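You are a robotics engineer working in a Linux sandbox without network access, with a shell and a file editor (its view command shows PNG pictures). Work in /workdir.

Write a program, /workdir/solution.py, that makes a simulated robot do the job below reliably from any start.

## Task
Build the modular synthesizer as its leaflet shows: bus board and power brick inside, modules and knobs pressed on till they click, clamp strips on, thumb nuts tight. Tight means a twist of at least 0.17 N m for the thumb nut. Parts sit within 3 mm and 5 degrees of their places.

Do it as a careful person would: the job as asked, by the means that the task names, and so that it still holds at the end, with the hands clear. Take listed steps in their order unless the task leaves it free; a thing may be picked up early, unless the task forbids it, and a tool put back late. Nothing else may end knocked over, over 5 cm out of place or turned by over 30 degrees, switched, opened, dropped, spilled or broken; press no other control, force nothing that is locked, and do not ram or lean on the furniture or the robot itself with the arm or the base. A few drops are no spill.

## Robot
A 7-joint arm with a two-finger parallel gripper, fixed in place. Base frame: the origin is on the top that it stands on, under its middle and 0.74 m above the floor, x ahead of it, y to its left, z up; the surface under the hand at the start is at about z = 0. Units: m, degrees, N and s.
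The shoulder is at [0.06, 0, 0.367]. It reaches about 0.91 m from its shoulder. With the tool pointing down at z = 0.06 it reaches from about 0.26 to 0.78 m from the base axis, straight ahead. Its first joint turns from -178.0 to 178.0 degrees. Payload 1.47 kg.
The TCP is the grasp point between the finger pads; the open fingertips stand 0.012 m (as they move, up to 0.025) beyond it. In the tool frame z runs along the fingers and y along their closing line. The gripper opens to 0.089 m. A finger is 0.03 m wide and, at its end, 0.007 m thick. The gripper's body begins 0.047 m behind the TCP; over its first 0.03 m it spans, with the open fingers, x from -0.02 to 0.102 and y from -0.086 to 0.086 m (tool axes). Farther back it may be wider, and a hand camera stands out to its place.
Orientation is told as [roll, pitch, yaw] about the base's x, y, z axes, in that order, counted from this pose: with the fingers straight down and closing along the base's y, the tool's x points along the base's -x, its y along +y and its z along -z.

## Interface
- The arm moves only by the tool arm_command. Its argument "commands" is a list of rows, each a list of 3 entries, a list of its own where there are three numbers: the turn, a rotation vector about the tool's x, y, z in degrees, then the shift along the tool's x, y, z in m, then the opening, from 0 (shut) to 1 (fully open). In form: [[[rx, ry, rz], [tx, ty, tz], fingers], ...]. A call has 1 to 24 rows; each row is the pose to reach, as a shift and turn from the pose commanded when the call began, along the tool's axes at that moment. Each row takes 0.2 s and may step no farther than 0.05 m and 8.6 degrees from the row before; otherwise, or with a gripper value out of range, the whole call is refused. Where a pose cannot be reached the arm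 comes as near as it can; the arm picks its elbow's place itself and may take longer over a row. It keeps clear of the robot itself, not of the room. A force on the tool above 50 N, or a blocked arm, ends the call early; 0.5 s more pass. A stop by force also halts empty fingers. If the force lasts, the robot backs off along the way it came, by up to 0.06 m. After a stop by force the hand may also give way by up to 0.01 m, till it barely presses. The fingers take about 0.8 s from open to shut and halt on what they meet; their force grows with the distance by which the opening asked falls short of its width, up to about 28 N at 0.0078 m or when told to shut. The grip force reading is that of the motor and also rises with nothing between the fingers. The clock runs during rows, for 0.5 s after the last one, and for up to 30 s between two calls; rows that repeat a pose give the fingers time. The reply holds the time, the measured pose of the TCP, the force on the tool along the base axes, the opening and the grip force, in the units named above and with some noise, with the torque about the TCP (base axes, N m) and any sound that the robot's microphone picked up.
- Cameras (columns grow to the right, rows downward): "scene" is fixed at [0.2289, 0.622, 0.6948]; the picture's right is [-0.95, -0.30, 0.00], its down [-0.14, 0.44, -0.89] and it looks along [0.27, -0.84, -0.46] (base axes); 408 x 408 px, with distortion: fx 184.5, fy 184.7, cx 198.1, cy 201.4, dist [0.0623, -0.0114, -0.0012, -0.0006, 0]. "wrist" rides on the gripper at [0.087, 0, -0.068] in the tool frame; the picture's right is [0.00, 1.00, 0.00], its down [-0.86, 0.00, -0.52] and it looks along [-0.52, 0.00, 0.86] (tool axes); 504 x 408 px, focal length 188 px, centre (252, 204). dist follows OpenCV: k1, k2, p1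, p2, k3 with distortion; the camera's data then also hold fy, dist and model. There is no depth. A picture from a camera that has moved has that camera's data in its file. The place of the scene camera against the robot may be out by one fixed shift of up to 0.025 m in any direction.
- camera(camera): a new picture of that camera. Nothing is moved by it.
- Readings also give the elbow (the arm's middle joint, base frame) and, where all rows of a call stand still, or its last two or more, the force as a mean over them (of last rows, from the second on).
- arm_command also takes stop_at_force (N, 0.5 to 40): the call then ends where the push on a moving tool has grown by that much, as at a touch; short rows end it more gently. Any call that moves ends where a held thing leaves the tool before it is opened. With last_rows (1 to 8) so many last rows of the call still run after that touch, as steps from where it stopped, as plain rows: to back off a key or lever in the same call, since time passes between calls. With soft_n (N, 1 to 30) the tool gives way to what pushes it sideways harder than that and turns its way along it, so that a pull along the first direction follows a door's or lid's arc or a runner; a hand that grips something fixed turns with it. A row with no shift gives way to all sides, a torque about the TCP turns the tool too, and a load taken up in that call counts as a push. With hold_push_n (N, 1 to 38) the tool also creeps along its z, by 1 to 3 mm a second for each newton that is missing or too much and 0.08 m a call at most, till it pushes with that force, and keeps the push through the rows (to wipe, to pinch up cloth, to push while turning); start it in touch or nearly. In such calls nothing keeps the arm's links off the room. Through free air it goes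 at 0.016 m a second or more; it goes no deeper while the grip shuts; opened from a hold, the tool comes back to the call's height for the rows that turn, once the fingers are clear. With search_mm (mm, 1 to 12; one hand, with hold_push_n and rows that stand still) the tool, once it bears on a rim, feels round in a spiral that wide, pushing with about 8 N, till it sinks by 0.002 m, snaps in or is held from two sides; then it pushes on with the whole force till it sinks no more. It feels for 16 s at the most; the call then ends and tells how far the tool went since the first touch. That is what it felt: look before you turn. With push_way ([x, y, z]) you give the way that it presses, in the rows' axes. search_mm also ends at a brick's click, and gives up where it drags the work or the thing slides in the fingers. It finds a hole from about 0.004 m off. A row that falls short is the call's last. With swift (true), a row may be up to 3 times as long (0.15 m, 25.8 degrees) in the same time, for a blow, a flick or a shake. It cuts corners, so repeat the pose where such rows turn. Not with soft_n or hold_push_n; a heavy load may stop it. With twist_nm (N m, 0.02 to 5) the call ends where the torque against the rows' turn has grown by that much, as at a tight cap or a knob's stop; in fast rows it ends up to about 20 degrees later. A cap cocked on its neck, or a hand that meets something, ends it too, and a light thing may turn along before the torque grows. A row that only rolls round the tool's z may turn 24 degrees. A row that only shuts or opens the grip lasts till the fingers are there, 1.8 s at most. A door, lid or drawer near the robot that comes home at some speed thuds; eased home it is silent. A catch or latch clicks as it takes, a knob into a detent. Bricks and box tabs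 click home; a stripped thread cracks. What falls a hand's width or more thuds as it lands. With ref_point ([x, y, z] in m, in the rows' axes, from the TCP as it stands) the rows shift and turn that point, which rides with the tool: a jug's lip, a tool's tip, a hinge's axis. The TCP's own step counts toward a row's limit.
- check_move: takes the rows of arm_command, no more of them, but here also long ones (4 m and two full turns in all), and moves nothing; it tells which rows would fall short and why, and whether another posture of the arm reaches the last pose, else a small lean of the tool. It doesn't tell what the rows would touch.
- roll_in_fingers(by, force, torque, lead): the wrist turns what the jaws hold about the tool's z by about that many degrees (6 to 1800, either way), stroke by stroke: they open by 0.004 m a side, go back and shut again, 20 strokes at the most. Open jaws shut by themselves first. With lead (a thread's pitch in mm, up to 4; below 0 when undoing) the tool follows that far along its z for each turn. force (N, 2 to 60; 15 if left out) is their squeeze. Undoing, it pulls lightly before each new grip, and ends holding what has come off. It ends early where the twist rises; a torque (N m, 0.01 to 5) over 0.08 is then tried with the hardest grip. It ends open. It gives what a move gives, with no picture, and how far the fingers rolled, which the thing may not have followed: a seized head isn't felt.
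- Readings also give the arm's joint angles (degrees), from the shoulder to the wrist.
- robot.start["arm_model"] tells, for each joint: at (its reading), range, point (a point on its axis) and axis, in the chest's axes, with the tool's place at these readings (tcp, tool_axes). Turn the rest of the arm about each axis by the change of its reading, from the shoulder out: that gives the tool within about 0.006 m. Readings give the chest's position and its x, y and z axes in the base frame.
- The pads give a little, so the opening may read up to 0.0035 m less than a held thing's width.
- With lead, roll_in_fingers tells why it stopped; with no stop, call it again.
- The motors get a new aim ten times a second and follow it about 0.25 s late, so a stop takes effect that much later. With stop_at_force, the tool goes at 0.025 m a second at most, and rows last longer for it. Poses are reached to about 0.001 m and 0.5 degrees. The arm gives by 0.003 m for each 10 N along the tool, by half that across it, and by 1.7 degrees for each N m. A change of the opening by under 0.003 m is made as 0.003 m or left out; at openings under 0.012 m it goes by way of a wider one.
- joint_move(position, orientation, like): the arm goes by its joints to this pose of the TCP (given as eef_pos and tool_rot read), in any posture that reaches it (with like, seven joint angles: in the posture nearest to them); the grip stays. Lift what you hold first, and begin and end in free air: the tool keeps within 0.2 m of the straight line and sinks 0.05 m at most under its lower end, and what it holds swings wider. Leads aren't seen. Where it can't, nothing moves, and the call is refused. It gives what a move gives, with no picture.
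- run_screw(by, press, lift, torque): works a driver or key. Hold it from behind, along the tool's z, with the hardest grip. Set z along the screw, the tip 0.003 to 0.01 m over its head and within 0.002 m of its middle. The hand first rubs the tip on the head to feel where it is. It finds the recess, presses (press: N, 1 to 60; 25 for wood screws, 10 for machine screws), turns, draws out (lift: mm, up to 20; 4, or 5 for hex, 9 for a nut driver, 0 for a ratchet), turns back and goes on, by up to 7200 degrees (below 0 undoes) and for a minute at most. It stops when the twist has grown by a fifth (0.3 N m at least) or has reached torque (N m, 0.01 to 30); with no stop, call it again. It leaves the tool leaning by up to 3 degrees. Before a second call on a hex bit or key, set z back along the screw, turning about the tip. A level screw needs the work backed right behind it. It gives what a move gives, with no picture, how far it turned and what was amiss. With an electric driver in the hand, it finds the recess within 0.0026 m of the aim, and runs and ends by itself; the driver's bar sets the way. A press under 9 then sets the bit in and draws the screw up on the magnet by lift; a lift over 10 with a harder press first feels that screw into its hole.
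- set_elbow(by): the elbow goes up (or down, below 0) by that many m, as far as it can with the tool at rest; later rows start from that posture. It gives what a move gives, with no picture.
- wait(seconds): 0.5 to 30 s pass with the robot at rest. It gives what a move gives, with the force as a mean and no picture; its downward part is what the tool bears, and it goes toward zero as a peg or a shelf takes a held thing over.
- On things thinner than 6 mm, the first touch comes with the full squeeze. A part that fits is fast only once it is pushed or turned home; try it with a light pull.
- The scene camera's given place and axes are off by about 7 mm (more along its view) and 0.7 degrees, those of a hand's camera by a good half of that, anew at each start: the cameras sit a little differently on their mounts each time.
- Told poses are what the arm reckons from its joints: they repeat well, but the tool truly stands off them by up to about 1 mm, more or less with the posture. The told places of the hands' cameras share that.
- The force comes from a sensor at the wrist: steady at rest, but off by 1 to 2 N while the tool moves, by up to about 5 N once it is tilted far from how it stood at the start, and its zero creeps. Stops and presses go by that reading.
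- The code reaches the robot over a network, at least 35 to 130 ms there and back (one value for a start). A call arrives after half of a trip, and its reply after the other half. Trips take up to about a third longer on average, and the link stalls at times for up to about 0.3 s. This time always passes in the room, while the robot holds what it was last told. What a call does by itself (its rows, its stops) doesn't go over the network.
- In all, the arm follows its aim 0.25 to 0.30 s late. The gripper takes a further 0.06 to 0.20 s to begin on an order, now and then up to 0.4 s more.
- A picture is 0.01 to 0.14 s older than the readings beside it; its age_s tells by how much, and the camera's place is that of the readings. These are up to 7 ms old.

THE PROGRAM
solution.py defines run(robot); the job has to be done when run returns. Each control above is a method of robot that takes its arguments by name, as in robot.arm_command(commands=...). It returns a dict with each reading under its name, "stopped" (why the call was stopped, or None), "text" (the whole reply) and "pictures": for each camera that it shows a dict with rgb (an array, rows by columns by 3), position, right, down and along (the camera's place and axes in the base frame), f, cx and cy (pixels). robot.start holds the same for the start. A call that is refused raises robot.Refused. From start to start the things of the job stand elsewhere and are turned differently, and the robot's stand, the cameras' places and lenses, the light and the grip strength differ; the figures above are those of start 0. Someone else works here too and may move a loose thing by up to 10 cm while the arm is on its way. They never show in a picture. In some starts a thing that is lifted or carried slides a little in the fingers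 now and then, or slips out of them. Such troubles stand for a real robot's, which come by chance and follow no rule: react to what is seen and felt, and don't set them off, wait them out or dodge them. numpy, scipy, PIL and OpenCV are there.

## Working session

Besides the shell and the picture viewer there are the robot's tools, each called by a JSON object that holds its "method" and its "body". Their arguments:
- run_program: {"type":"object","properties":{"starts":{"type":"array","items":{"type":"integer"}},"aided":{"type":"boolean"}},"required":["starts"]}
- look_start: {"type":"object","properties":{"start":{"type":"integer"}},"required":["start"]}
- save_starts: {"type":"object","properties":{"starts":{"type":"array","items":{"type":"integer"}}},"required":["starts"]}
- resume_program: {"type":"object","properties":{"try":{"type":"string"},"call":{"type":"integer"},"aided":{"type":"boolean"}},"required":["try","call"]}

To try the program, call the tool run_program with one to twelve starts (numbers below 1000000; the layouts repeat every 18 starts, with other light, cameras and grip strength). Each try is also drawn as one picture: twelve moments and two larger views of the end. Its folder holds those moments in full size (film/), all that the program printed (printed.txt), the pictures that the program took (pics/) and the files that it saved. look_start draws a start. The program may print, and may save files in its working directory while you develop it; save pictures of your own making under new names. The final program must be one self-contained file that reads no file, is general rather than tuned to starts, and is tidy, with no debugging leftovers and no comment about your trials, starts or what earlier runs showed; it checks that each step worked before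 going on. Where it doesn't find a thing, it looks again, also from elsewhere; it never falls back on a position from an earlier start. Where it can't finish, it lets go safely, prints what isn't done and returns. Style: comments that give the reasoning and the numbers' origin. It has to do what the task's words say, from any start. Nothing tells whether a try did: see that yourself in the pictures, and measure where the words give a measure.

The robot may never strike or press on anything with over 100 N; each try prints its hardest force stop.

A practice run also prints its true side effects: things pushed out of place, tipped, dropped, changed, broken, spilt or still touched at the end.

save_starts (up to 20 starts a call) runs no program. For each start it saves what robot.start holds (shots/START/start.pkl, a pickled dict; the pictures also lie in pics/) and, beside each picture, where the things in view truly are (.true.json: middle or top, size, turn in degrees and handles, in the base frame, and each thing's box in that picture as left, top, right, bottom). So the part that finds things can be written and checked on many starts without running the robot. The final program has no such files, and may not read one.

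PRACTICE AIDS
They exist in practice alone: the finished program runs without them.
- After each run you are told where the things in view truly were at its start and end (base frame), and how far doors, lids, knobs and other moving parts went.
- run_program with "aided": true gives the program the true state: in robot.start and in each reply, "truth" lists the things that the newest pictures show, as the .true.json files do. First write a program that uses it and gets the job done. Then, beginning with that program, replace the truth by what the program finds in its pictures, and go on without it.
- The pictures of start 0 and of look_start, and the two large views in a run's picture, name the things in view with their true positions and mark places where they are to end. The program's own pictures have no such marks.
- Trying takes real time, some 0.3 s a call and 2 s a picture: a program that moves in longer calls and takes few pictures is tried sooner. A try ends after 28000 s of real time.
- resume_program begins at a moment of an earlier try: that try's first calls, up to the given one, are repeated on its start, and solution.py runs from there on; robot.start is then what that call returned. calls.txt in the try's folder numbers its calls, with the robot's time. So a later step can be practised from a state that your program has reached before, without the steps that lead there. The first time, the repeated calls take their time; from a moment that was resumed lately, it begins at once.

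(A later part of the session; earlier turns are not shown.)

{"method": "run_program", "body": {"starts": [182,183,184,185,186,187,188,189,190,191,192,193]}}

```text
start 182: the program ran to its end; ended at 1288 s after 565 calls; force stops 0; side effects: none; picture: runs/049_start182/film.png
truly, at the start (base frame, m): synthesizer case middle [0.44, -0.121, 0.034], turned 134.0 degrees; bus board middle [0.642, 0.032, 0.022], turned 117.0 degrees; power brick middle [0.701, -0.207, 0.013], turned 128.0 degrees; clamp strip middle [0.572, -0.017, 0.022], turned 131.0 degrees; clamp strip middle [0.537, -0.048, 0.022], turned 131.0 degrees; red oscillator module middle [0.749, -0.266, 0.026], turned 128.0 degrees; blue filter module middle [0.636, -0.353, 0.026], turned 128.0 degrees; yellow envelope module middle [0.59, -0.293, 0.026], turned 128.0 degrees; white mixer module middle [0.795, -0.327, 0.026], turned 128.0 degrees; green delay module middle [0.683, -0.413, 0.026], turned 128.0 degrees; thumb nut middle [0.274, 0.002, 0.011], turned 135.0 degrees; thumb nut middle [0.238, 0.038, 0.011], turned 135.0 degrees; thumb nut middle [0.203, 0.073, 0.011], turned 135.0 degrees; thumb nut middle [0.168, 0.108, 0.011], turned 135.0 degrees; encoder knob middle [0.351, 0.08, 0.013], turned 135.0 degrees; encoder knob middle [0.316, 0.115, 0.013], turned 135.0 degrees
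truly, at the end (base frame, m): synthesizer case middle [0.438, -0.122, 0.034], turned 134.0 degrees; bus board middle [0.419, -0.14, 0.019], turned -46.0 degrees; power brick middle [0.457, -0.104, 0.017], turned 134.0 degrees; clamp strip middle [0.397, -0.163, 0.053], turned 134.0 degrees; clamp strip middle [0.48, -0.083, 0.053], turned 134.0 degrees; red oscillator module middle [0.494, -0.181, 0.05], turned 134.0 degrees; blue filter module middle [0.466, -0.151, 0.05], turned 134.0 degrees; yellow envelope module middle [0.438, -0.122, 0.05], turned 134.0 degrees; white mixer module middle [0.382, -0.063, 0.05], turned 134.0 degrees; green delay module middle [0.41, -0.092, 0.05], turned 134.0 degrees; thumb nut middle [0.312, -0.074, 0.064], turned -33.0 degrees; thumb nut middle [0.564, -0.17, 0.064], turned 107.0 degrees; thumb nut middle [0.396, 0.006, 0.064], turned 32.0 degrees; thumb nut middle [0.48, -0.25, 0.064], turned 91.0 degrees; encoder knob middle [0.358, -0.086, 0.06], turned -43.0 degrees; encoder knob middle [0.386, -0.115, 0.06], turned 151.0 degrees
The synthesizer is built.

start 183: the program ran to its end; ended at 1598 s after 667 calls; force stops 0; side effects: none; picture: runs/049_start183/film.png
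truly, at the start (base frame, m): synthesizer case middle [0.474, -0.163, 0.034], turned 135.0 degrees; bus board middle [0.64, -0.013, 0.025], turned 132.0 degrees; power brick middle [0.747, -0.216, 0.013], turned 120.0 degrees; clamp strip middle [0.599, -0.05, 0.022], turned 132.0 degrees; clamp strip middle [0.564, -0.082, 0.022], turned 132.0 degrees; red oscillator module middle [0.776, -0.28, 0.026], turned 135.0 degrees; blue filter module middle [0.676, -0.38, 0.026], turned 135.0 degrees; yellow envelope module middle [0.622, -0.327, 0.026], turned 135.0 degrees; white mixer module middle [0.83, -0.334, 0.026], turned 135.0 degrees; green delay module middle [0.73, -0.434, 0.026], turned 135.0 degrees; thumb nut middle [0.308, -0.035, 0.011], turned 136.0 degrees; thumb nut middle [0.272, -0.001, 0.011], turned 136.0 degrees; thumb nut middle [0.236, 0.034, 0.011], turned 136.0 degrees; thumb nut middle [0.2, 0.068, 0.011], turned 136.0 degrees; encoder knob middle [0.384, 0.044, 0.013], turned 136.0 degrees; encoder knob middle [0.348, 0.079, 0.013], turned 136.0 degrees
truly, at the end (base frame, m): synthesizer case middle [0.471, -0.162, 0.034], turned 135.0 degrees; bus board middle [0.453, -0.181, 0.019], turned 135.0 degrees; power brick middle [0.49, -0.144, 0.017], turned 135.0 degrees; clamp strip middle [0.431, -0.204, 0.053], turned 135.0 degrees; clamp strip middle [0.512, -0.121, 0.053], turned 135.0 degrees; red oscillator module middle [0.529, -0.22, 0.05], turned 135.0 degrees; blue filter module middle [0.5, -0.191, 0.05], turned 135.0 degrees; yellow envelope module middle [0.471, -0.162, 0.05], turned 135.0 degrees; white mixer module middle [0.413, -0.105, 0.05], turned 135.0 degrees; green delay module middle [0.442, -0.134, 0.05],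 turned 135.0 degrees; thumb nut middle [0.599, -0.207, 0.064], turned 119.0 degrees; thumb nut middle [0.425, -0.035, 0.064], turned 79.0 degrees; thumb nut middle [0.344, -0.118, 0.064], turned 59.0 degrees; thumb nut middle [0.517, -0.289, 0.064], turned 93.0 degrees; encoder knob middle [0.39, -0.128, 0.06], turned -134.0 degrees; encoder knob middle [0.419, -0.157, 0.06], turned 166.0 degrees
Once more: the blue module slipped out of the fingers.
Once more: the blue module is not where it was.
Once more: the blue module lay hemmed in and was slid aside.
Once more: the fingers did not get hold of the blue module.
Once more: the thumb nut is not where it was.
The synthesizer is built.

start 184: the program ran to its end; ended at 1343 s after 586 calls; force stops 0; side effects: none; picture: runs/049_start184/film.png
truly, at the start (base frame, m): synthesizer case middle [0.22, -0.35, 0.034], turned 90.0 degrees; bus board middle [0.46, -0.436, 0.017], turned 73.0 degrees; power brick middle [0.346, -0.587, 0.013], turned 11.0 degrees; clamp strip middle [0.404, -0.328, 0.022], turned 87.0 degrees; clamp strip middle [0.357, -0.326, 0.022], turned 87.0 degrees; red oscillator module middle [0.361, -0.653, 0.026], turned 87.0 degrees; blue filter module middle [0.219, -0.647, 0.026], turned 87.0 degrees; yellow envelope module middle [0.045, -0.567, 0.022], turned -161.0 degrees; white mixer module middle [0.357, -0.729, 0.026], turned 87.0 degrees; green delay module middle [0.215, -0.723, 0.026], turned 87.0 degrees; thumb nut middle [0.195, -0.142, 0.011], turned 90.0 degrees; thumb nut middle [0.195, -0.092, 0.011], turned 90.0 degrees; thumb nut middle [0.195, -0.042, 0.011], turned 90.0 degrees; thumb nut middle [0.195, 0.008, 0.011], turned 90.0 degrees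; encoder knob middle [0.305, -0.142, 0.013], turned 90.0 degrees; encoder knob middle [0.305, -0.092, 0.013], turned 90.0 degrees
truly, at the end (base frame, m): synthesizer case middle [0.218, -0.349, 0.034], turned 90.0 degrees; bus board middle [0.192, -0.349, 0.019], turned 90.0 degrees; power brick middle [0.244, -0.349, 0.017], turned 91.0 degrees; clamp strip middle [0.16, -0.35, 0.053], turned 91.0 degrees; clamp strip middle [0.276, -0.349, 0.053], turned 91.0 degrees; red oscillator module middle [0.219, -0.431, 0.05], turned 91.0 degrees; blue filter module middle [0.218, -0.39, 0.05], turned 90.0 degrees; yellow envelope module middle [0.218, -0.349, 0.05], turned 90.0 degrees; white mixer module middle [0.217, -0.267, 0.05], turned 91.0 degrees; green delay module middle [0.218, -0.308, 0.05], turned 90.0 degrees; thumb nut middle [0.275, -0.226, 0.064], turned -73.0 degrees; thumb nut middle [0.277, -0.47, 0.064], turned 60.0 degrees; thumb nut middle [0.159, -0.227, 0.064], turned -2.0 degrees; thumb nut middle [0.161, -0.471, 0.064], turned 49.0 degrees; encoder knob middle [0.184, -0.268, 0.06], turned 166.0 degrees; encoder knob middle [0.185, -0.308, 0.06], turned 106.0 degrees
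The synthesizer is built.

start 185: the program ran to its end; ended at 1432 s after 588 calls; force stops 0; side effects: none; picture: runs/049_start185/film.png
truly, at the start (base frame, m): synthesizer case middle [0.474, -0.163, 0.034], turned 135.0 degrees; bus board middle [0.533, 0.115, 0.016], turned -54.0 degrees; power brick middle [0.746, -0.178, 0.013], turned -113.0 degrees; clamp strip middle [0.597, -0.02, 0.022], turned 143.0 degrees; clamp strip middle [0.568, -0.057, 0.022], turned 143.0 degrees; red oscillator module middle [0.775, -0.266, 0.026], turned 135.0 degrees; blue filter module middle [0.676, -0.367, 0.026], turned 135.0 degrees; yellow envelope module middle [0.622, -0.314, 0.026], turned 135.0 degrees; white mixer module middle [0.83, -0.32, 0.026], turned 135.0 degrees; green delay module middle [0.73, -0.421, 0.026], turned 135.0 degrees; thumb nut middle [0.294, -0.04, 0.011], turned 132.0 degrees; thumb nut middle [0.261, -0.003, 0.011], turned 132.0 degrees; thumb nut middle [0.228, 0.034, 0.011], turned 132.0 degrees; thumb nut middle [0.195, 0.072, 0.011], turned 132.0 degrees; encoder knob middle [0.376, 0.033, 0.013], turned 132.0 degrees; encoder knob middle [0.343, 0.07, 0.013], turned 132.0 degrees
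truly, at the end (base frame, m): synthesizer case middle [0.472, -0.164, 0.034], turned 135.0 degrees; bus board middle [0.454, -0.182, 0.019], turned -45.0 degrees; power brick middle [0.49, -0.146, 0.017], turned -45.0 degrees; clamp strip middle [0.514, -0.123, 0.053], turned 135.0 degrees; clamp strip middle [0.431, -0.205, 0.053], turned 135.0 degrees; red oscillator module middle [0.53, -0.222, 0.05], turned 135.0 degrees; blue filter module middle [0.501, -0.193, 0.05], turned 135.0 degrees; yellow envelope module middle [0.472, -0.164, 0.05], turned 135.0 degrees; white mixer module middle [0.414, -0.106, 0.05], turned 135.0 degrees; green delay module middle [0.443, -0.135, 0.05], turned 135.0 degrees; thumb nut middle [0.345, -0.119, 0.064], turned 101.0 degrees; thumb nut middle [0.517, -0.291, 0.064], turned 76.0 degrees; thumb nut middle [0.427, -0.037, 0.064], turned 53.0 degrees; thumb nut middle [0.599, -0.209, 0.064], turned 60.0 degrees; encoder knob middle [0.391, -0.13, 0.06], turned -139.0 degrees; encoder knob middle [0.42, -0.158, 0.06], turned 176.0 degrees
Once more: the knob is not where it was.
The synthesizer is built.

start 186: the program ran to its end; ended at 1342 s after 574 calls; force stops 0; side effects: none; picture: runs/049_start186/film.png
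truly, at the start (base frame, m): synthesizer case middle [0.47, -0.155, 0.034], turned 136.0 degrees; bus board middle [0.655, 0.01, 0.025], turned 143.0 degrees; power brick middle [0.74, -0.219, 0.013], turned -159.0 degrees; clamp strip middle [0.621, -0.034, 0.022], turned 143.0 degrees; clamp strip middle [0.593, -0.071, 0.022], turned 143.0 degrees; red oscillator module middle [0.776, -0.28, 0.026], turned 135.0 degrees; blue filter module middle [0.676, -0.38, 0.026], turned 135.0 degrees; yellow envelope module middle [0.622, -0.327, 0.026], turned 135.0 degrees; white mixer module middle [0.83, -0.334, 0.026], turned 135.0 degrees; green delay module middle [0.73, -0.434, 0.026], turned 135.0 degrees; thumb nut middle [0.309, -0.033, 0.011], turned 135.0 degrees; thumb nut middle [0.274, 0.002, 0.011], turned 135.0 degrees; thumb nut middle [0.238, 0.038, 0.011], turned 135.0 degrees; thumb nut middle [0.203, 0.073, 0.011], turned 135.0 degrees; encoder knob middle [0.387, 0.045, 0.013], turned 135.0 degrees; encoder knob middle [0.351, 0.08, 0.013], turned 135.0 degrees
truly, at the end (base frame, m): synthesizer case middle [0.468, -0.156, 0.034], turned 136.0 degrees; bus board middle [0.45, -0.176, 0.019], turned 136.0 degrees; power brick middle [0.485, -0.138, 0.017], turned -44.0 degrees; clamp strip middle [0.508, -0.114, 0.053], turned 136.0 degrees; clamp strip middle [0.428, -0.198, 0.053], turned 136.0 degrees; red oscillator module middle [0.526, -0.213, 0.05], turned 136.0 degrees; blue filter module middle [0.497, -0.184, 0.05], turned 136.0 degrees; yellow envelope module middle [0.468, -0.156, 0.05], turned 136.0 degrees; white mixer module middle [0.409, -0.1, 0.05], turned 136.0 degrees; green delay module middle [0.438, -0.128, 0.05],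 turned 136.0 degrees; thumb nut middle [0.596, -0.199, 0.064], turned 117.0 degrees; thumb nut middle [0.339, -0.113, 0.064], turned 60.0 degrees; thumb nut middle [0.515, -0.282, 0.064], turned 75.0 degrees; thumb nut middle [0.42, -0.03, 0.064], turned 93.0 degrees; encoder knob middle [0.386, -0.123, 0.06], turned -121.0 degrees; encoder knob middle [0.415, -0.151, 0.06], turned 165.0 degrees
The synthesizer is built.

start 187: the program ran to its end; ended at 1360 s after 580 calls; force stops 0; side effects: none; picture: runs/049_start187/film.png
truly, at the start (base frame, m): synthesizer case middle [0.22, -0.35, 0.034], turned 90.0 degrees; bus board middle [0.464, -0.37, 0.025], turned 87.0 degrees; power brick middle [0.35, -0.571, 0.013], turned 90.0 degrees; clamp strip middle [0.409, -0.368, 0.022], turned 87.0 degrees; clamp strip middle [0.362, -0.366, 0.022], turned 87.0 degrees; red oscillator module middle [0.351, -0.647, 0.026], turned 90.0 degrees; blue filter module middle [0.209, -0.647, 0.026], turned 90.0 degrees; yellow envelope module middle [0.209, -0.571, 0.026], turned 90.0 degrees; white mixer module middle [0.351, -0.723, 0.026], turned 90.0 degrees; green delay module middle [0.209, -0.723, 0.026], turned 90.0 degrees; thumb nut middle [0.195, -0.142, 0.011], turned 90.0 degrees; thumb nut middle [0.195, -0.092, 0.011], turned 90.0 degrees; thumb nut middle [0.195, -0.042, 0.011], turned 90.0 degrees; thumb nut middle [0.195, 0.008, 0.011], turned 90.0 degrees; encoder knob middle [0.305, -0.142, 0.013], turned 90.0 degrees; encoder knob middle [0.305, -0.092, 0.013], turned 90.0 degrees
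truly, at the end (base frame, m): synthesizer case middle [0.22, -0.35, 0.034], turned 90.0 degrees; bus board middle [0.194, -0.35, 0.019], turned 91.0 degrees; power brick middle [0.246, -0.35, 0.017], turned 90.0 degrees; clamp strip middle [0.278, -0.35, 0.053], turned 90.0 degrees; clamp strip middle [0.162, -0.351, 0.053], turned 90.0 degrees; red oscillator module middle [0.22, -0.431, 0.05], turned 90.0 degrees; blue filter module middle [0.22, -0.39, 0.05], turned 90.0 degrees; yellow envelope module middle [0.22, -0.35, 0.05], turned 90.0 degrees; white mixer module middle [0.219, -0.268, 0.05], turned 90.0 degrees; green delay module middle [0.219, -0.309, 0.05], turned 90.0 degrees; thumb nut middle [0.161, -0.228, 0.064], turned -64.0 degrees; thumb nut middle [0.277, -0.227, 0.064], turned 17.0 degrees; thumb nut middle [0.279, -0.471, 0.064], turned 46.0 degrees; thumb nut middle [0.163, -0.472, 0.064], turned 49.0 degrees; encoder knob middle [0.186, -0.268, 0.06], turned 165.0 degrees; encoder knob middle [0.186, -0.309, 0.06], turned 105.0 degrees
Once more: the thumb nut is not where it was.
The synthesizer is built.

start 188: the program ran to its end; ended at 1311 s after 575 calls; force stops 0; side effects: none; picture: runs/049_start188/film.png
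truly, at the start (base frame, m): synthesizer case middle [0.22, -0.4, 0.034], turned 90.0 degrees; bus board middle [0.472, -0.314, 0.012], turned 111.0 degrees; power brick middle [0.359, -0.62, 0.013], turned 90.0 degrees; clamp strip middle [0.389, -0.414, 0.022], turned 91.0 degrees; clamp strip middle [0.342, -0.415, 0.022], turned 91.0 degrees; red oscillator module middle [0.36, -0.696, 0.026], turned 90.0 degrees; blue filter module middle [0.218, -0.695, 0.026], turned 90.0 degrees; yellow envelope module middle [0.214, -0.608, 0.026], turned 102.0 degrees; white mixer module middle [0.359, -0.772, 0.026], turned 90.0 degrees; green delay module middle [0.217, -0.771, 0.026], turned 90.0 degrees; thumb nut middle [0.167, -0.191, 0.011], turned 84.0 degrees; thumb nut middle [0.172, -0.142, 0.011], turned 84.0 degrees; thumb nut middle [0.177, -0.092, 0.011], turned 84.0 degrees; encoder knob middle [0.276, -0.203, 0.013], turned 84.0 degrees; encoder knob middle [0.281, -0.153, 0.013], turned 84.0 degrees; encoder knob middle [0.227, -0.147, 0.013], turned 84.0 degrees
truly, at the end (base frame, m): synthesizer case middle [0.217, -0.4, 0.034], turned 89.0 degrees; bus board middle [0.191, -0.399, 0.019], turned 89.0 degrees; power brick middle [0.242, -0.401, 0.017], turned 89.0 degrees; clamp strip middle [0.159, -0.399, 0.053], turned 89.0 degrees; clamp strip middle [0.275, -0.401, 0.053], turned 89.0 degrees; red oscillator module middle [0.215, -0.481, 0.05], turned 89.0 degrees; blue filter module middle [0.216, -0.44, 0.05], turned 89.0 degrees; yellow envelope module middle [0.217, -0.4, 0.05], turned 89.0 degrees; white mixer module middle [0.218, -0.318, 0.05], turned 89.0 degrees; green delay module middle [0.217, -0.359, 0.05], turned 89.0 degrees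; thumb nut middle [0.156, -0.52, 0.064], turned -41.0 degrees; thumb nut middle [0.161, -0.277, 0.064], turned 22.0 degrees; thumb nut middle [0.272, -0.523, 0.064], turned 38.0 degrees; thumb nut middle [0.277, -0.279, 0.064], turned 40.0 degrees; encoder knob middle [0.184, -0.358, 0.06], turned 174.0 degrees; encoder knob middle [0.185, -0.317, 0.06], turned 159.0 degrees
The synthesizer is built.

start 189: the program ran to its end; ended at 1391 s after 594 calls; force stops 0; side effects: none; picture: runs/049_start189/film.png
truly, at the start (base frame, m): synthesizer case middle [0.474, -0.155, 0.034], turned 137.0 degrees; bus board middle [0.631, 0.02, 0.025], turned 141.0 degrees; power brick middle [0.7, -0.222, 0.013], turned -140.0 degrees; clamp strip middle [0.597, -0.023, 0.022], turned 141.0 degrees; clamp strip middle [0.568, -0.06, 0.022], turned 141.0 degrees; red oscillator module middle [0.776, -0.28, 0.026], turned 135.0 degrees; blue filter module middle [0.676, -0.38, 0.026], turned 135.0 degrees; yellow envelope module middle [0.622, -0.327, 0.026], turned 135.0 degrees; white mixer module middle [0.83, -0.334, 0.026], turned 135.0 degrees; green delay module middle [0.73, -0.434, 0.026], turned 135.0 degrees; thumb nut middle [0.309, -0.033, 0.011], turned 135.0 degrees; thumb nut middle [0.274, 0.002, 0.011], turned 135.0 degrees; thumb nut middle [0.238, 0.038, 0.011], turned 135.0 degrees; thumb nut middle [0.203, 0.073, 0.011], turned 135.0 degrees; encoder knob middle [0.387, 0.045, 0.013], turned 135.0 degrees; encoder knob middle [0.351, 0.08, 0.013], turned 135.0 degrees
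truly, at the end (base frame, m): synthesizer case middle [0.474, -0.155, 0.034], turned 137.0 degrees; bus board middle [0.457, -0.174, 0.019], turned 137.0 degrees; power brick middle [0.493, -0.136, 0.017], turned -43.0 degrees; clamp strip middle [0.515, -0.113, 0.053], turned 137.0 degrees; clamp strip middle [0.435, -0.198, 0.053], turned 137.0 degrees; red oscillator module middle [0.534, -0.211, 0.05], turned 137.0 degrees; blue filter module middle [0.504, -0.183, 0.05], turned 137.0 degrees; yellow envelope module middle [0.474, -0.155, 0.05], turned 136.0 degrees; white mixer module middle [0.415, -0.099, 0.05], turned 136.0 degrees; green delay module middle [0.445, -0.127, 0.05], turned 137.0 degrees; thumb nut middle [0.425, -0.029, 0.064], turned 122.0 degrees; thumb nut middle [0.346, -0.114, 0.064], turned 62.0 degrees; thumb nut middle [0.603, -0.197, 0.064], turned 106.0 degrees; thumb nut middle [0.523, -0.281, 0.064], turned 93.0 degrees; encoder knob middle [0.392, -0.123, 0.06], turned -118.0 degrees; encoder knob middle [0.422, -0.151, 0.06], turned 166.0 degrees
Once more: the green module slipped out of the fingers.
The synthesizer is built.

start 190: the program ran to its end; ended at 1336 s after 568 calls; force stops 0; side effects: none; picture: runs/049_start190/film.png
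truly, at the start (base frame, m): synthesizer case middle [0.226, -0.339, 0.034], turned 92.0 degrees; bus board middle [0.476, -0.331, 0.025], turned 85.0 degrees; power brick middle [0.356, -0.587, 0.013], turned 98.0 degrees; clamp strip middle [0.405, -0.339, 0.022], turned 90.0 degrees; clamp strip middle [0.358, -0.339, 0.022], turned 90.0 degrees; red oscillator module middle [0.351, -0.647, 0.026], turned 90.0 degrees; blue filter module middle [0.209, -0.647, 0.026], turned 90.0 degrees; yellow envelope module middle [0.209, -0.571, 0.026], turned 90.0 degrees; white mixer module middle [0.351, -0.723, 0.026], turned 90.0 degrees; green delay module middle [0.209, -0.723, 0.026], turned 90.0 degrees; thumb nut middle [0.195, -0.142, 0.011], turned 90.0 degrees; thumb nut middle [0.195, -0.092, 0.011], turned 90.0 degrees; thumb nut middle [0.195, -0.042, 0.011], turned 90.0 degrees; thumb nut middle [0.195, 0.008, 0.011], turned 90.0 degrees; encoder knob middle [0.305, -0.142, 0.013], turned 90.0 degrees; encoder knob middle [0.305, -0.092, 0.013], turned 90.0 degrees
truly, at the end (base frame, m): synthesizer case middle [0.218, -0.337, 0.034], turned 91.0 degrees; power brick middle [0.244, -0.337, 0.017], turned -90.0 degrees; clamp strip middle [0.16, -0.338, 0.053], turned 90.0 degrees; clamp strip middle [0.276, -0.337, 0.053], turned 91.0 degrees; red oscillator module middle [0.219, -0.419, 0.05], turned 91.0 degrees; blue filter module middle [0.219, -0.378, 0.05], turned 90.0 degrees; yellow envelope module middle [0.218, -0.337, 0.05], turned 90.0 degrees; white mixer module middle [0.217, -0.256, 0.05], turned 91.0 degrees; green delay module middle [0.218, -0.296, 0.05], turned 90.0 degrees; thumb nut middle [0.162, -0.46, 0.064], turned -62.0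 degrees; thumb nut middle [0.278, -0.459, 0.064], turned 56.0 degrees; thumb nut middle [0.275, -0.215, 0.064], turned 0.0 degrees; thumb nut middle [0.159, -0.216, 0.064], turned 23.0 degrees; encoder knob middle [0.184, -0.256, 0.06], turned 165.0 degrees; encoder knob middle [0.185, -0.337, 0.06], turned 105.0 degrees; encoder knob middle [0.186, -0.419, 0.06], turned 119.0 degrees
The synthesizer is built.

start 191: the program ran to its end; ended at 2137 s after 587 calls; force stops 0; side effects: none; picture: runs/049_start191/film.png
truly, at the start (base frame, m): synthesizer case middle [0.467, -0.15, 0.034], turned 136.0 degrees; bus board middle [0.611, -0.005, 0.025], turned 135.0 degrees; power brick middle [0.741, -0.209, 0.013], turned -138.0 degrees; clamp strip middle [0.572, -0.044, 0.022], turned 135.0 degrees; clamp strip middle [0.539, -0.077, 0.022], turned 135.0 degrees; red oscillator module middle [0.776, -0.28, 0.026], turned 135.0 degrees; blue filter module middle [0.676, -0.38, 0.026], turned 135.0 degrees; yellow envelope module middle [0.622, -0.327, 0.026], turned 135.0 degrees; white mixer module middle [0.83, -0.334, 0.026], turned 135.0 degrees; green delay module middle [0.73, -0.434, 0.026], turned 135.0 degrees; thumb nut middle [0.309, -0.033, 0.011], turned 135.0 degrees; thumb nut middle [0.274, 0.002, 0.011], turned 135.0 degrees; thumb nut middle [0.238, 0.037, 0.011], turned 135.0 degrees; thumb nut middle [0.203, 0.073, 0.011], turned 135.0 degrees; encoder knob middle [0.387, 0.045, 0.013], turned 135.0 degrees; encoder knob middle [0.351, 0.08, 0.013], turned 135.0 degrees
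truly, at the end (base frame, m): synthesizer case middle [0.467, -0.15, 0.034], turned 136.0 degrees; bus board middle [0.449, -0.169, 0.019], turned 136.0 degrees; power brick middle [0.485, -0.132, 0.017], turned -44.0 degrees; clamp strip middle [0.572, -0.044, 0.022], turned 135.0 degrees; clamp strip middle [0.539, -0.077, 0.022], turned 135.0 degrees; red oscillator module middle [0.765, -0.104, 0.017], turned -54.0 degrees; blue filter module middle [0.68, -0.382, 0.026], turned 134.0 degrees; yellow envelope module middle [0.627, -0.326, 0.026], turned 132.0 degrees; white mixer module middle [0.811, -0.321, 0.026], turned 134.0 degrees; green delay module middle [0.732, -0.437, 0.026], turned 134.0 degrees; thumb nut middle [0.309, -0.033, 0.011], turned 135.0 degrees; thumb nut middle [0.274, 0.002, 0.011], turned 135.0 degrees; thumb nut middle [0.238, 0.037, 0.011], turned 135.0 degrees; thumb nut middle [0.203, 0.073, 0.011], turned 135.0 degrees; encoder knob middle [0.387, 0.045, 0.013], turned 135.0 degrees; encoder knob middle [0.351, 0.08, 0.013], turned 135.0 degrees
Once more: the red module slipped out of the fingers.
Once more: the red module lay hemmed in and was slid aside.
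Once more: the red module lay hemmed in and was slid aside.
Once more: the red module lay hemmed in and was slid aside.
Once more: the red module lay hemmed in and was slid aside.
Once more: the red module lay hemmed in and was slid aside.
Once more: the red module lay hemmed in and was slid aside.
Once more: the red module lay hemmed in and was slid aside.
Once more: the red module is not where it was.
Once more: the fingers did not get hold of the red module.
Once more: the red module lay hemmed in and was slid aside.
Once more: the red module lay hemmed in and was slid aside.
Once more: the red module is not where it was.
Once more: there is no way to take the red module.
Once more: the red module lay hemmed in and was slid aside.
Once more: the red module lay hemmed in and was slid aside.
Once more: the fingers did not get hold of the red module.
Once more: the fingers did not get hold of the red module.
Once more: the red module lay hemmed in and was slid aside.
Once more: there is no way to take the red module.
Stopped: the red module could not be fitted.
Not fitted: red module, blue module, yellow module, green module, white module, clamp strip, clamp strip, thumb nut, thumb nut, thumb nut, thumb nut, knob, knob, knob, knob, knob, knob, knob

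start 192: the program ran to its end; ended at 1302 s after 566 calls; force stops 0; side effects: none; picture: runs/049_start192/film.png
truly, at the start (base frame, m): synthesizer case middle [0.22, -0.35, 0.034], turned 90.0 degrees; bus board middle [0.509, -0.474, 0.01], turned 83.0 degrees; power brick middle [0.323, -0.547, 0.013], turned 0.0 degrees; clamp strip middle [0.406, -0.352, 0.022], turned 94.0 degrees; clamp strip middle [0.359, -0.355, 0.022], turned 94.0 degrees; red oscillator module middle [0.351, -0.647, 0.026], turned 90.0 degrees; blue filter module middle [0.209, -0.647, 0.026], turned 90.0 degrees; yellow envelope module middle [0.087, -0.597, 0.022], turned 174.0 degrees; white mixer module middle [0.351, -0.723, 0.026], turned 90.0 degrees; green delay module middle [0.209, -0.723, 0.026], turned 90.0 degrees; thumb nut middle [0.195, -0.142, 0.011], turned 90.0 degrees; thumb nut middle [0.195, -0.092, 0.011], turned 90.0 degrees; thumb nut middle [0.195, -0.042, 0.011], turned 90.0 degrees; thumb nut middle [0.195, 0.008, 0.011], turned 90.0 degrees; encoder knob middle [0.305, -0.142, 0.013], turned 90.0 degrees; encoder knob middle [0.305, -0.092, 0.013], turned 90.0 degrees
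truly, at the end (base frame, m): synthesizer case middle [0.218, -0.349, 0.034], turned 89.0 degrees; bus board middle [0.193, -0.349, 0.019], turned 89.0 degrees; power brick middle [0.244, -0.349, 0.017], turned 90.0 degrees; clamp strip middle [0.16, -0.349, 0.053], turned 89.0 degrees; clamp strip middle [0.276, -0.349, 0.053], turned 89.0 degrees; red oscillator module middle [0.217, -0.43, 0.05], turned 89.0 degrees; blue filter module middle [0.218, -0.39, 0.05], turned 89.0 degrees; yellow envelope module middle [0.218, -0.349, 0.05], turned 89.0 degrees; white mixer module middle [0.219, -0.267, 0.05], turned 89.0 degrees; green delay module middle [0.219, -0.308, 0.05], turned 89.0 degrees; thumb nut middle [0.162, -0.226, 0.064], turned -60.0 degrees; thumb nut middle [0.275, -0.471, 0.064], turned 62.0 degrees; thumb nut middle [0.278, -0.227, 0.064], turned 2.0 degrees; thumb nut middle [0.159, -0.47, 0.064], turned 48.0 degrees; encoder knob middle [0.186, -0.267, 0.06], turned 165.0 degrees; encoder knob middle [0.186, -0.307, 0.06], turned 105.0 degrees
The synthesizer is built.

start 193: the program ran to its end; ended at 1389 s after 565 calls; force stops 0; side effects: none; picture: runs/049_start193/film.png
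truly, at the start (base frame, m): synthesizer case middle [0.474, -0.163, 0.034], turned 135.0 degrees; bus board middle [0.678, 0.009, 0.015], turned -47.0 degrees; power brick middle [0.737, -0.225, 0.013], turned 62.0 degrees; clamp strip middle [0.6, -0.049, 0.022], turned 133.0 degrees; clamp strip middle [0.566, -0.081, 0.022], turned 133.0 degrees; red oscillator module middle [0.776, -0.28, 0.026], turned 135.0 degrees; blue filter module middle [0.676, -0.38, 0.026], turned 135.0 degrees; yellow envelope module middle [0.622, -0.327, 0.026], turned 135.0 degrees; white mixer module middle [0.83, -0.334, 0.026], turned 135.0 degrees; green delay module middle [0.73, -0.434, 0.026], turned 135.0 degrees; thumb nut middle [0.296, -0.039, 0.011], turned 128.0 degrees; thumb nut middle [0.265, 0.0, 0.011], turned 128.0 degrees; thumb nut middle [0.235, 0.04, 0.011], turned 128.0 degrees; thumb nut middle [0.204, 0.079, 0.011], turned 128.0 degrees; encoder knob middle [0.383, 0.028, 0.013], turned 128.0 degrees; encoder knob middle [0.352, 0.068, 0.013], turned 128.0 degrees
truly, at the end (base frame, m): synthesizer case middle [0.469, -0.165, 0.034], turned 135.0 degrees; bus board middle [0.451, -0.182, 0.019], turned 135.0 degrees; power brick middle [0.488, -0.147, 0.017], turned 135.0 degrees; clamp strip middle [0.429, -0.206, 0.053], turned 134.0 degrees; clamp strip middle [0.509, -0.124, 0.053], turned 135.0 degrees; red oscillator module middle [0.526, -0.223, 0.05], turned 135.0 degrees; blue filter module middle [0.498, -0.194, 0.05], turned 134.0 degrees; yellow envelope module middle [0.469, -0.165, 0.05], turned 134.0 degrees; white mixer module middle [0.412, -0.107, 0.05], turned 134.0 degrees; green delay module middle [0.44, -0.136, 0.05],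 turned 134.0 degrees; thumb nut middle [0.596, -0.211, 0.064], turned 108.0 degrees; thumb nut middle [0.342, -0.119, 0.064], turned 50.0 degrees; thumb nut middle [0.425, -0.037, 0.064], turned 70.0 degrees; thumb nut middle [0.514, -0.292, 0.064], turned 98.0 degrees; encoder knob middle [0.388, -0.13, 0.06], turned -127.0 degrees; encoder knob middle [0.417, -0.159, 0.06], turned 173.0 degrees
The synthesizer is built.
```

```bash
cd /workdir && cmp solution.py dev/final_049.py && echo same; ls runs/049_start191 runs/049_start191/pics | head -30; ls runs/049_start191/pics | wc -l; head -c 900 runs/049_start191/calls.txt
```

```text
same
runs/049_start191:
calls.txt
film
film.png
pics
printed.txt
solution.py

runs/049_start191/pics:
000_scene.json
000_scene.png
000_wrist.json
000_wrist.png
002_wrist.json
002_wrist.png
005_wrist.json
005_wrist.png
008_wrist.json
008_wrist.png
010_wrist.json
010_wrist.png
013_wrist.json
013_wrist.png
016_wrist.json
016_wrist.png
021_wrist.json
021_wrist.png
024_wrist.json
024_wrist.png
027_wrist.json
406
1 3.3 s joint_move
2 3.4 s camera
3 10.0 s arm_command
4 10.1 s camera
5 15.8 s arm_command
6 15.9 s camera
7 19.9 s arm_command
8 20.0 s camera
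9 24.7 s arm_command
10 24.8 s camera
11 29.8 s arm_command
12 29.9 s camera
13 33.6 s arm_command
14 37.0 s joint_move
15 38.2 s arm_command
16 38.3 s camera
17 49.4 s arm_command
18 49.5 s camera
19 58.9 s arm_command
20 59.0 s camera
21 65.2 s arm_command
22 65.3 s camera
23 67.1 s arm_command
24 69.2 s arm_command
25 69.3 s camera
26 72.7 s arm_command
27 74.3 s arm_command
28 77.1 s arm_command
29 77.2 s camera
30 82.9 s arm_command
31 84.1 s arm_command
32 85.2 s arm_command
33 85.3 s camera
34 89.5 s arm_command
35 89.6 s camera
36 91.8 s arm_command
37 94.3 s arm_command
38 94.4 s camera
39 97.6 s arm_command
40 99.8 s arm_command
41 104.4 s arm_command
42 104.5 s camera
43 110.0 s arm_command
44 111.5 s arm_command
45 112.5 s arm_comman
```

View /workdir/runs/049_start191/film.png

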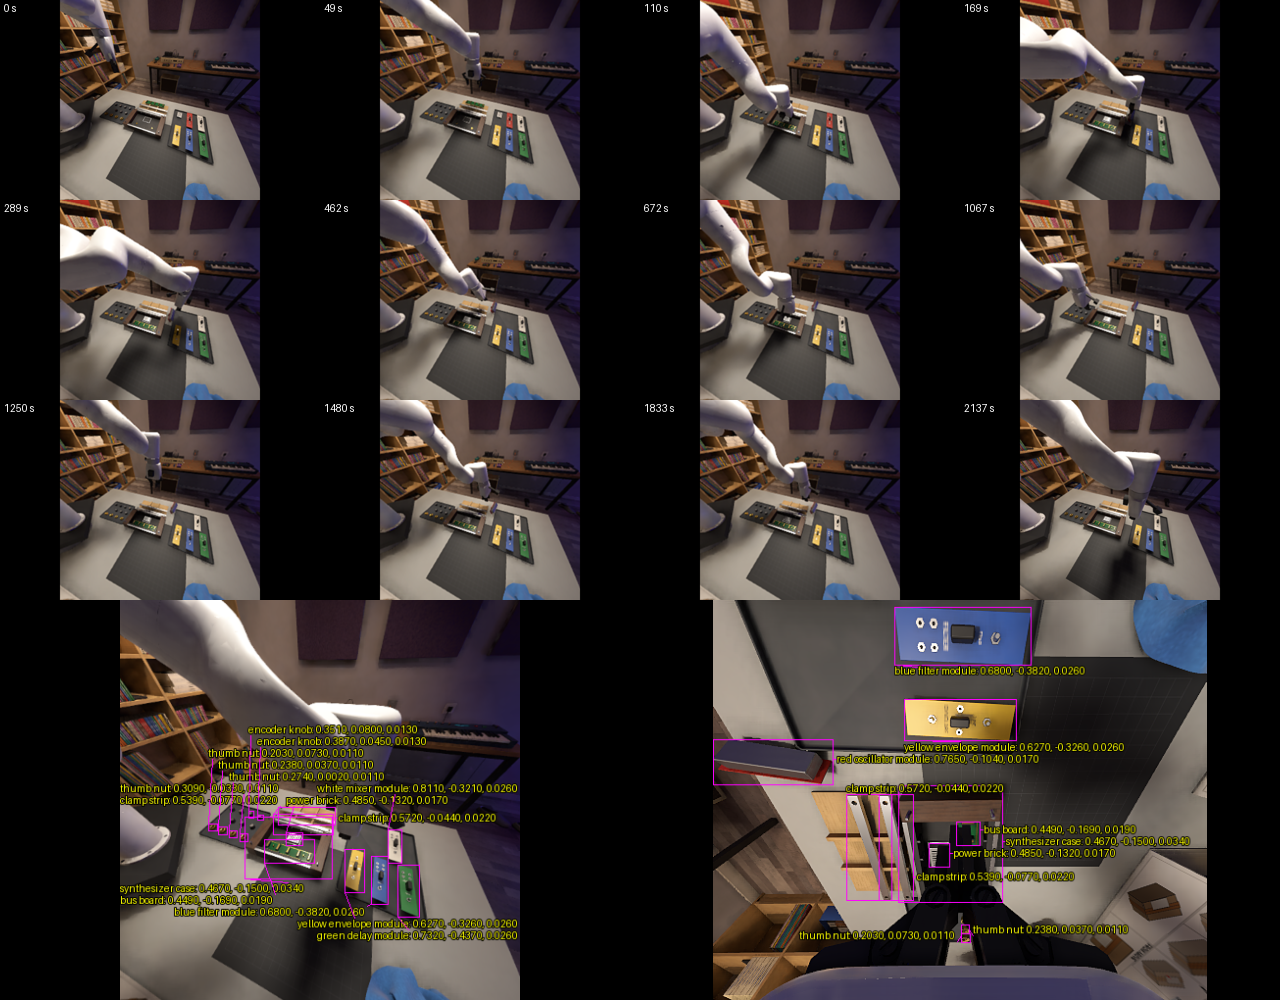

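View /workdir/runs/049_start183/film.png

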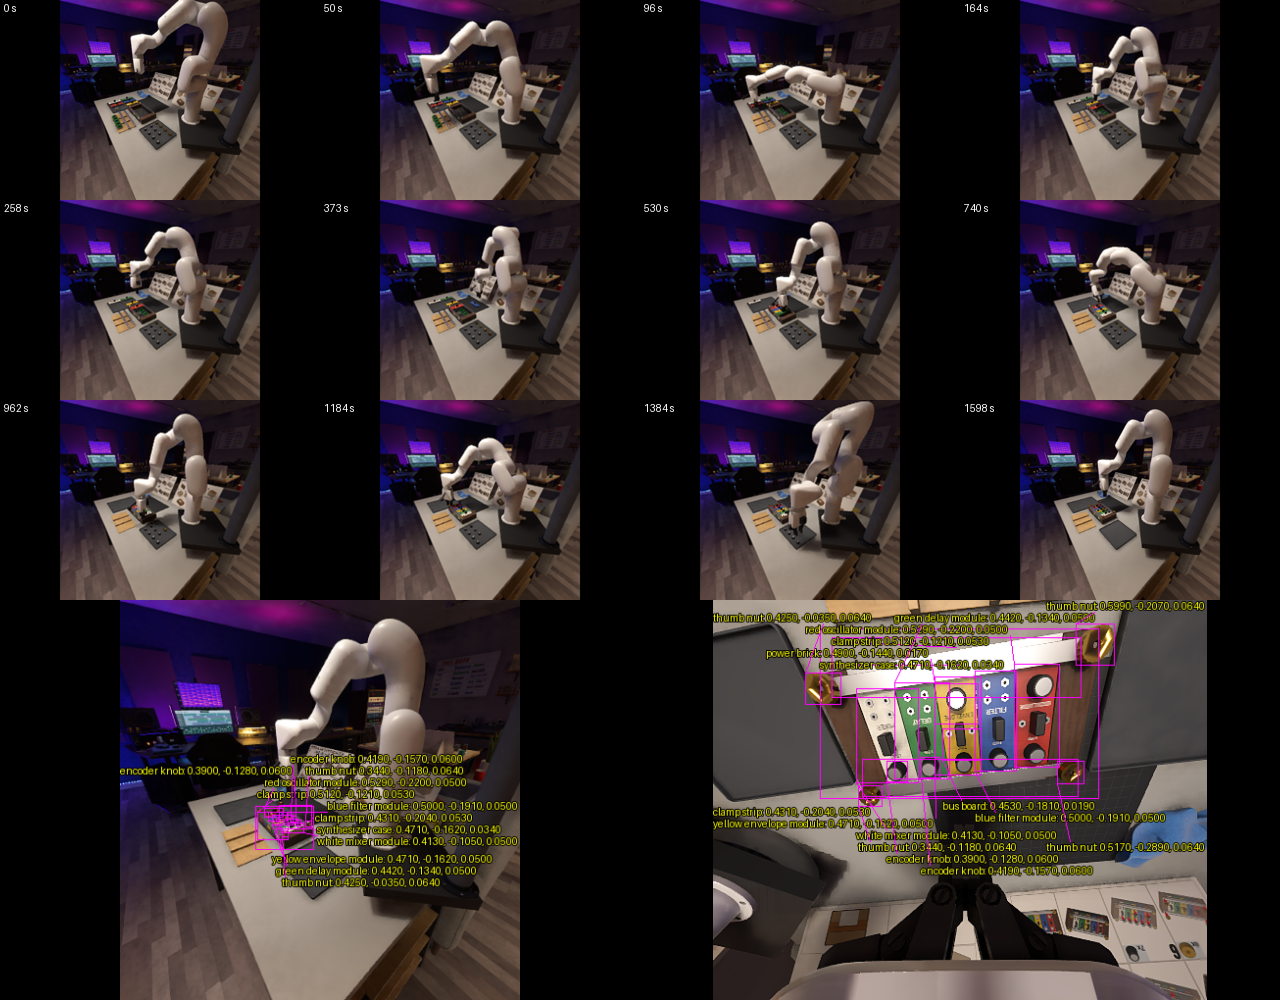

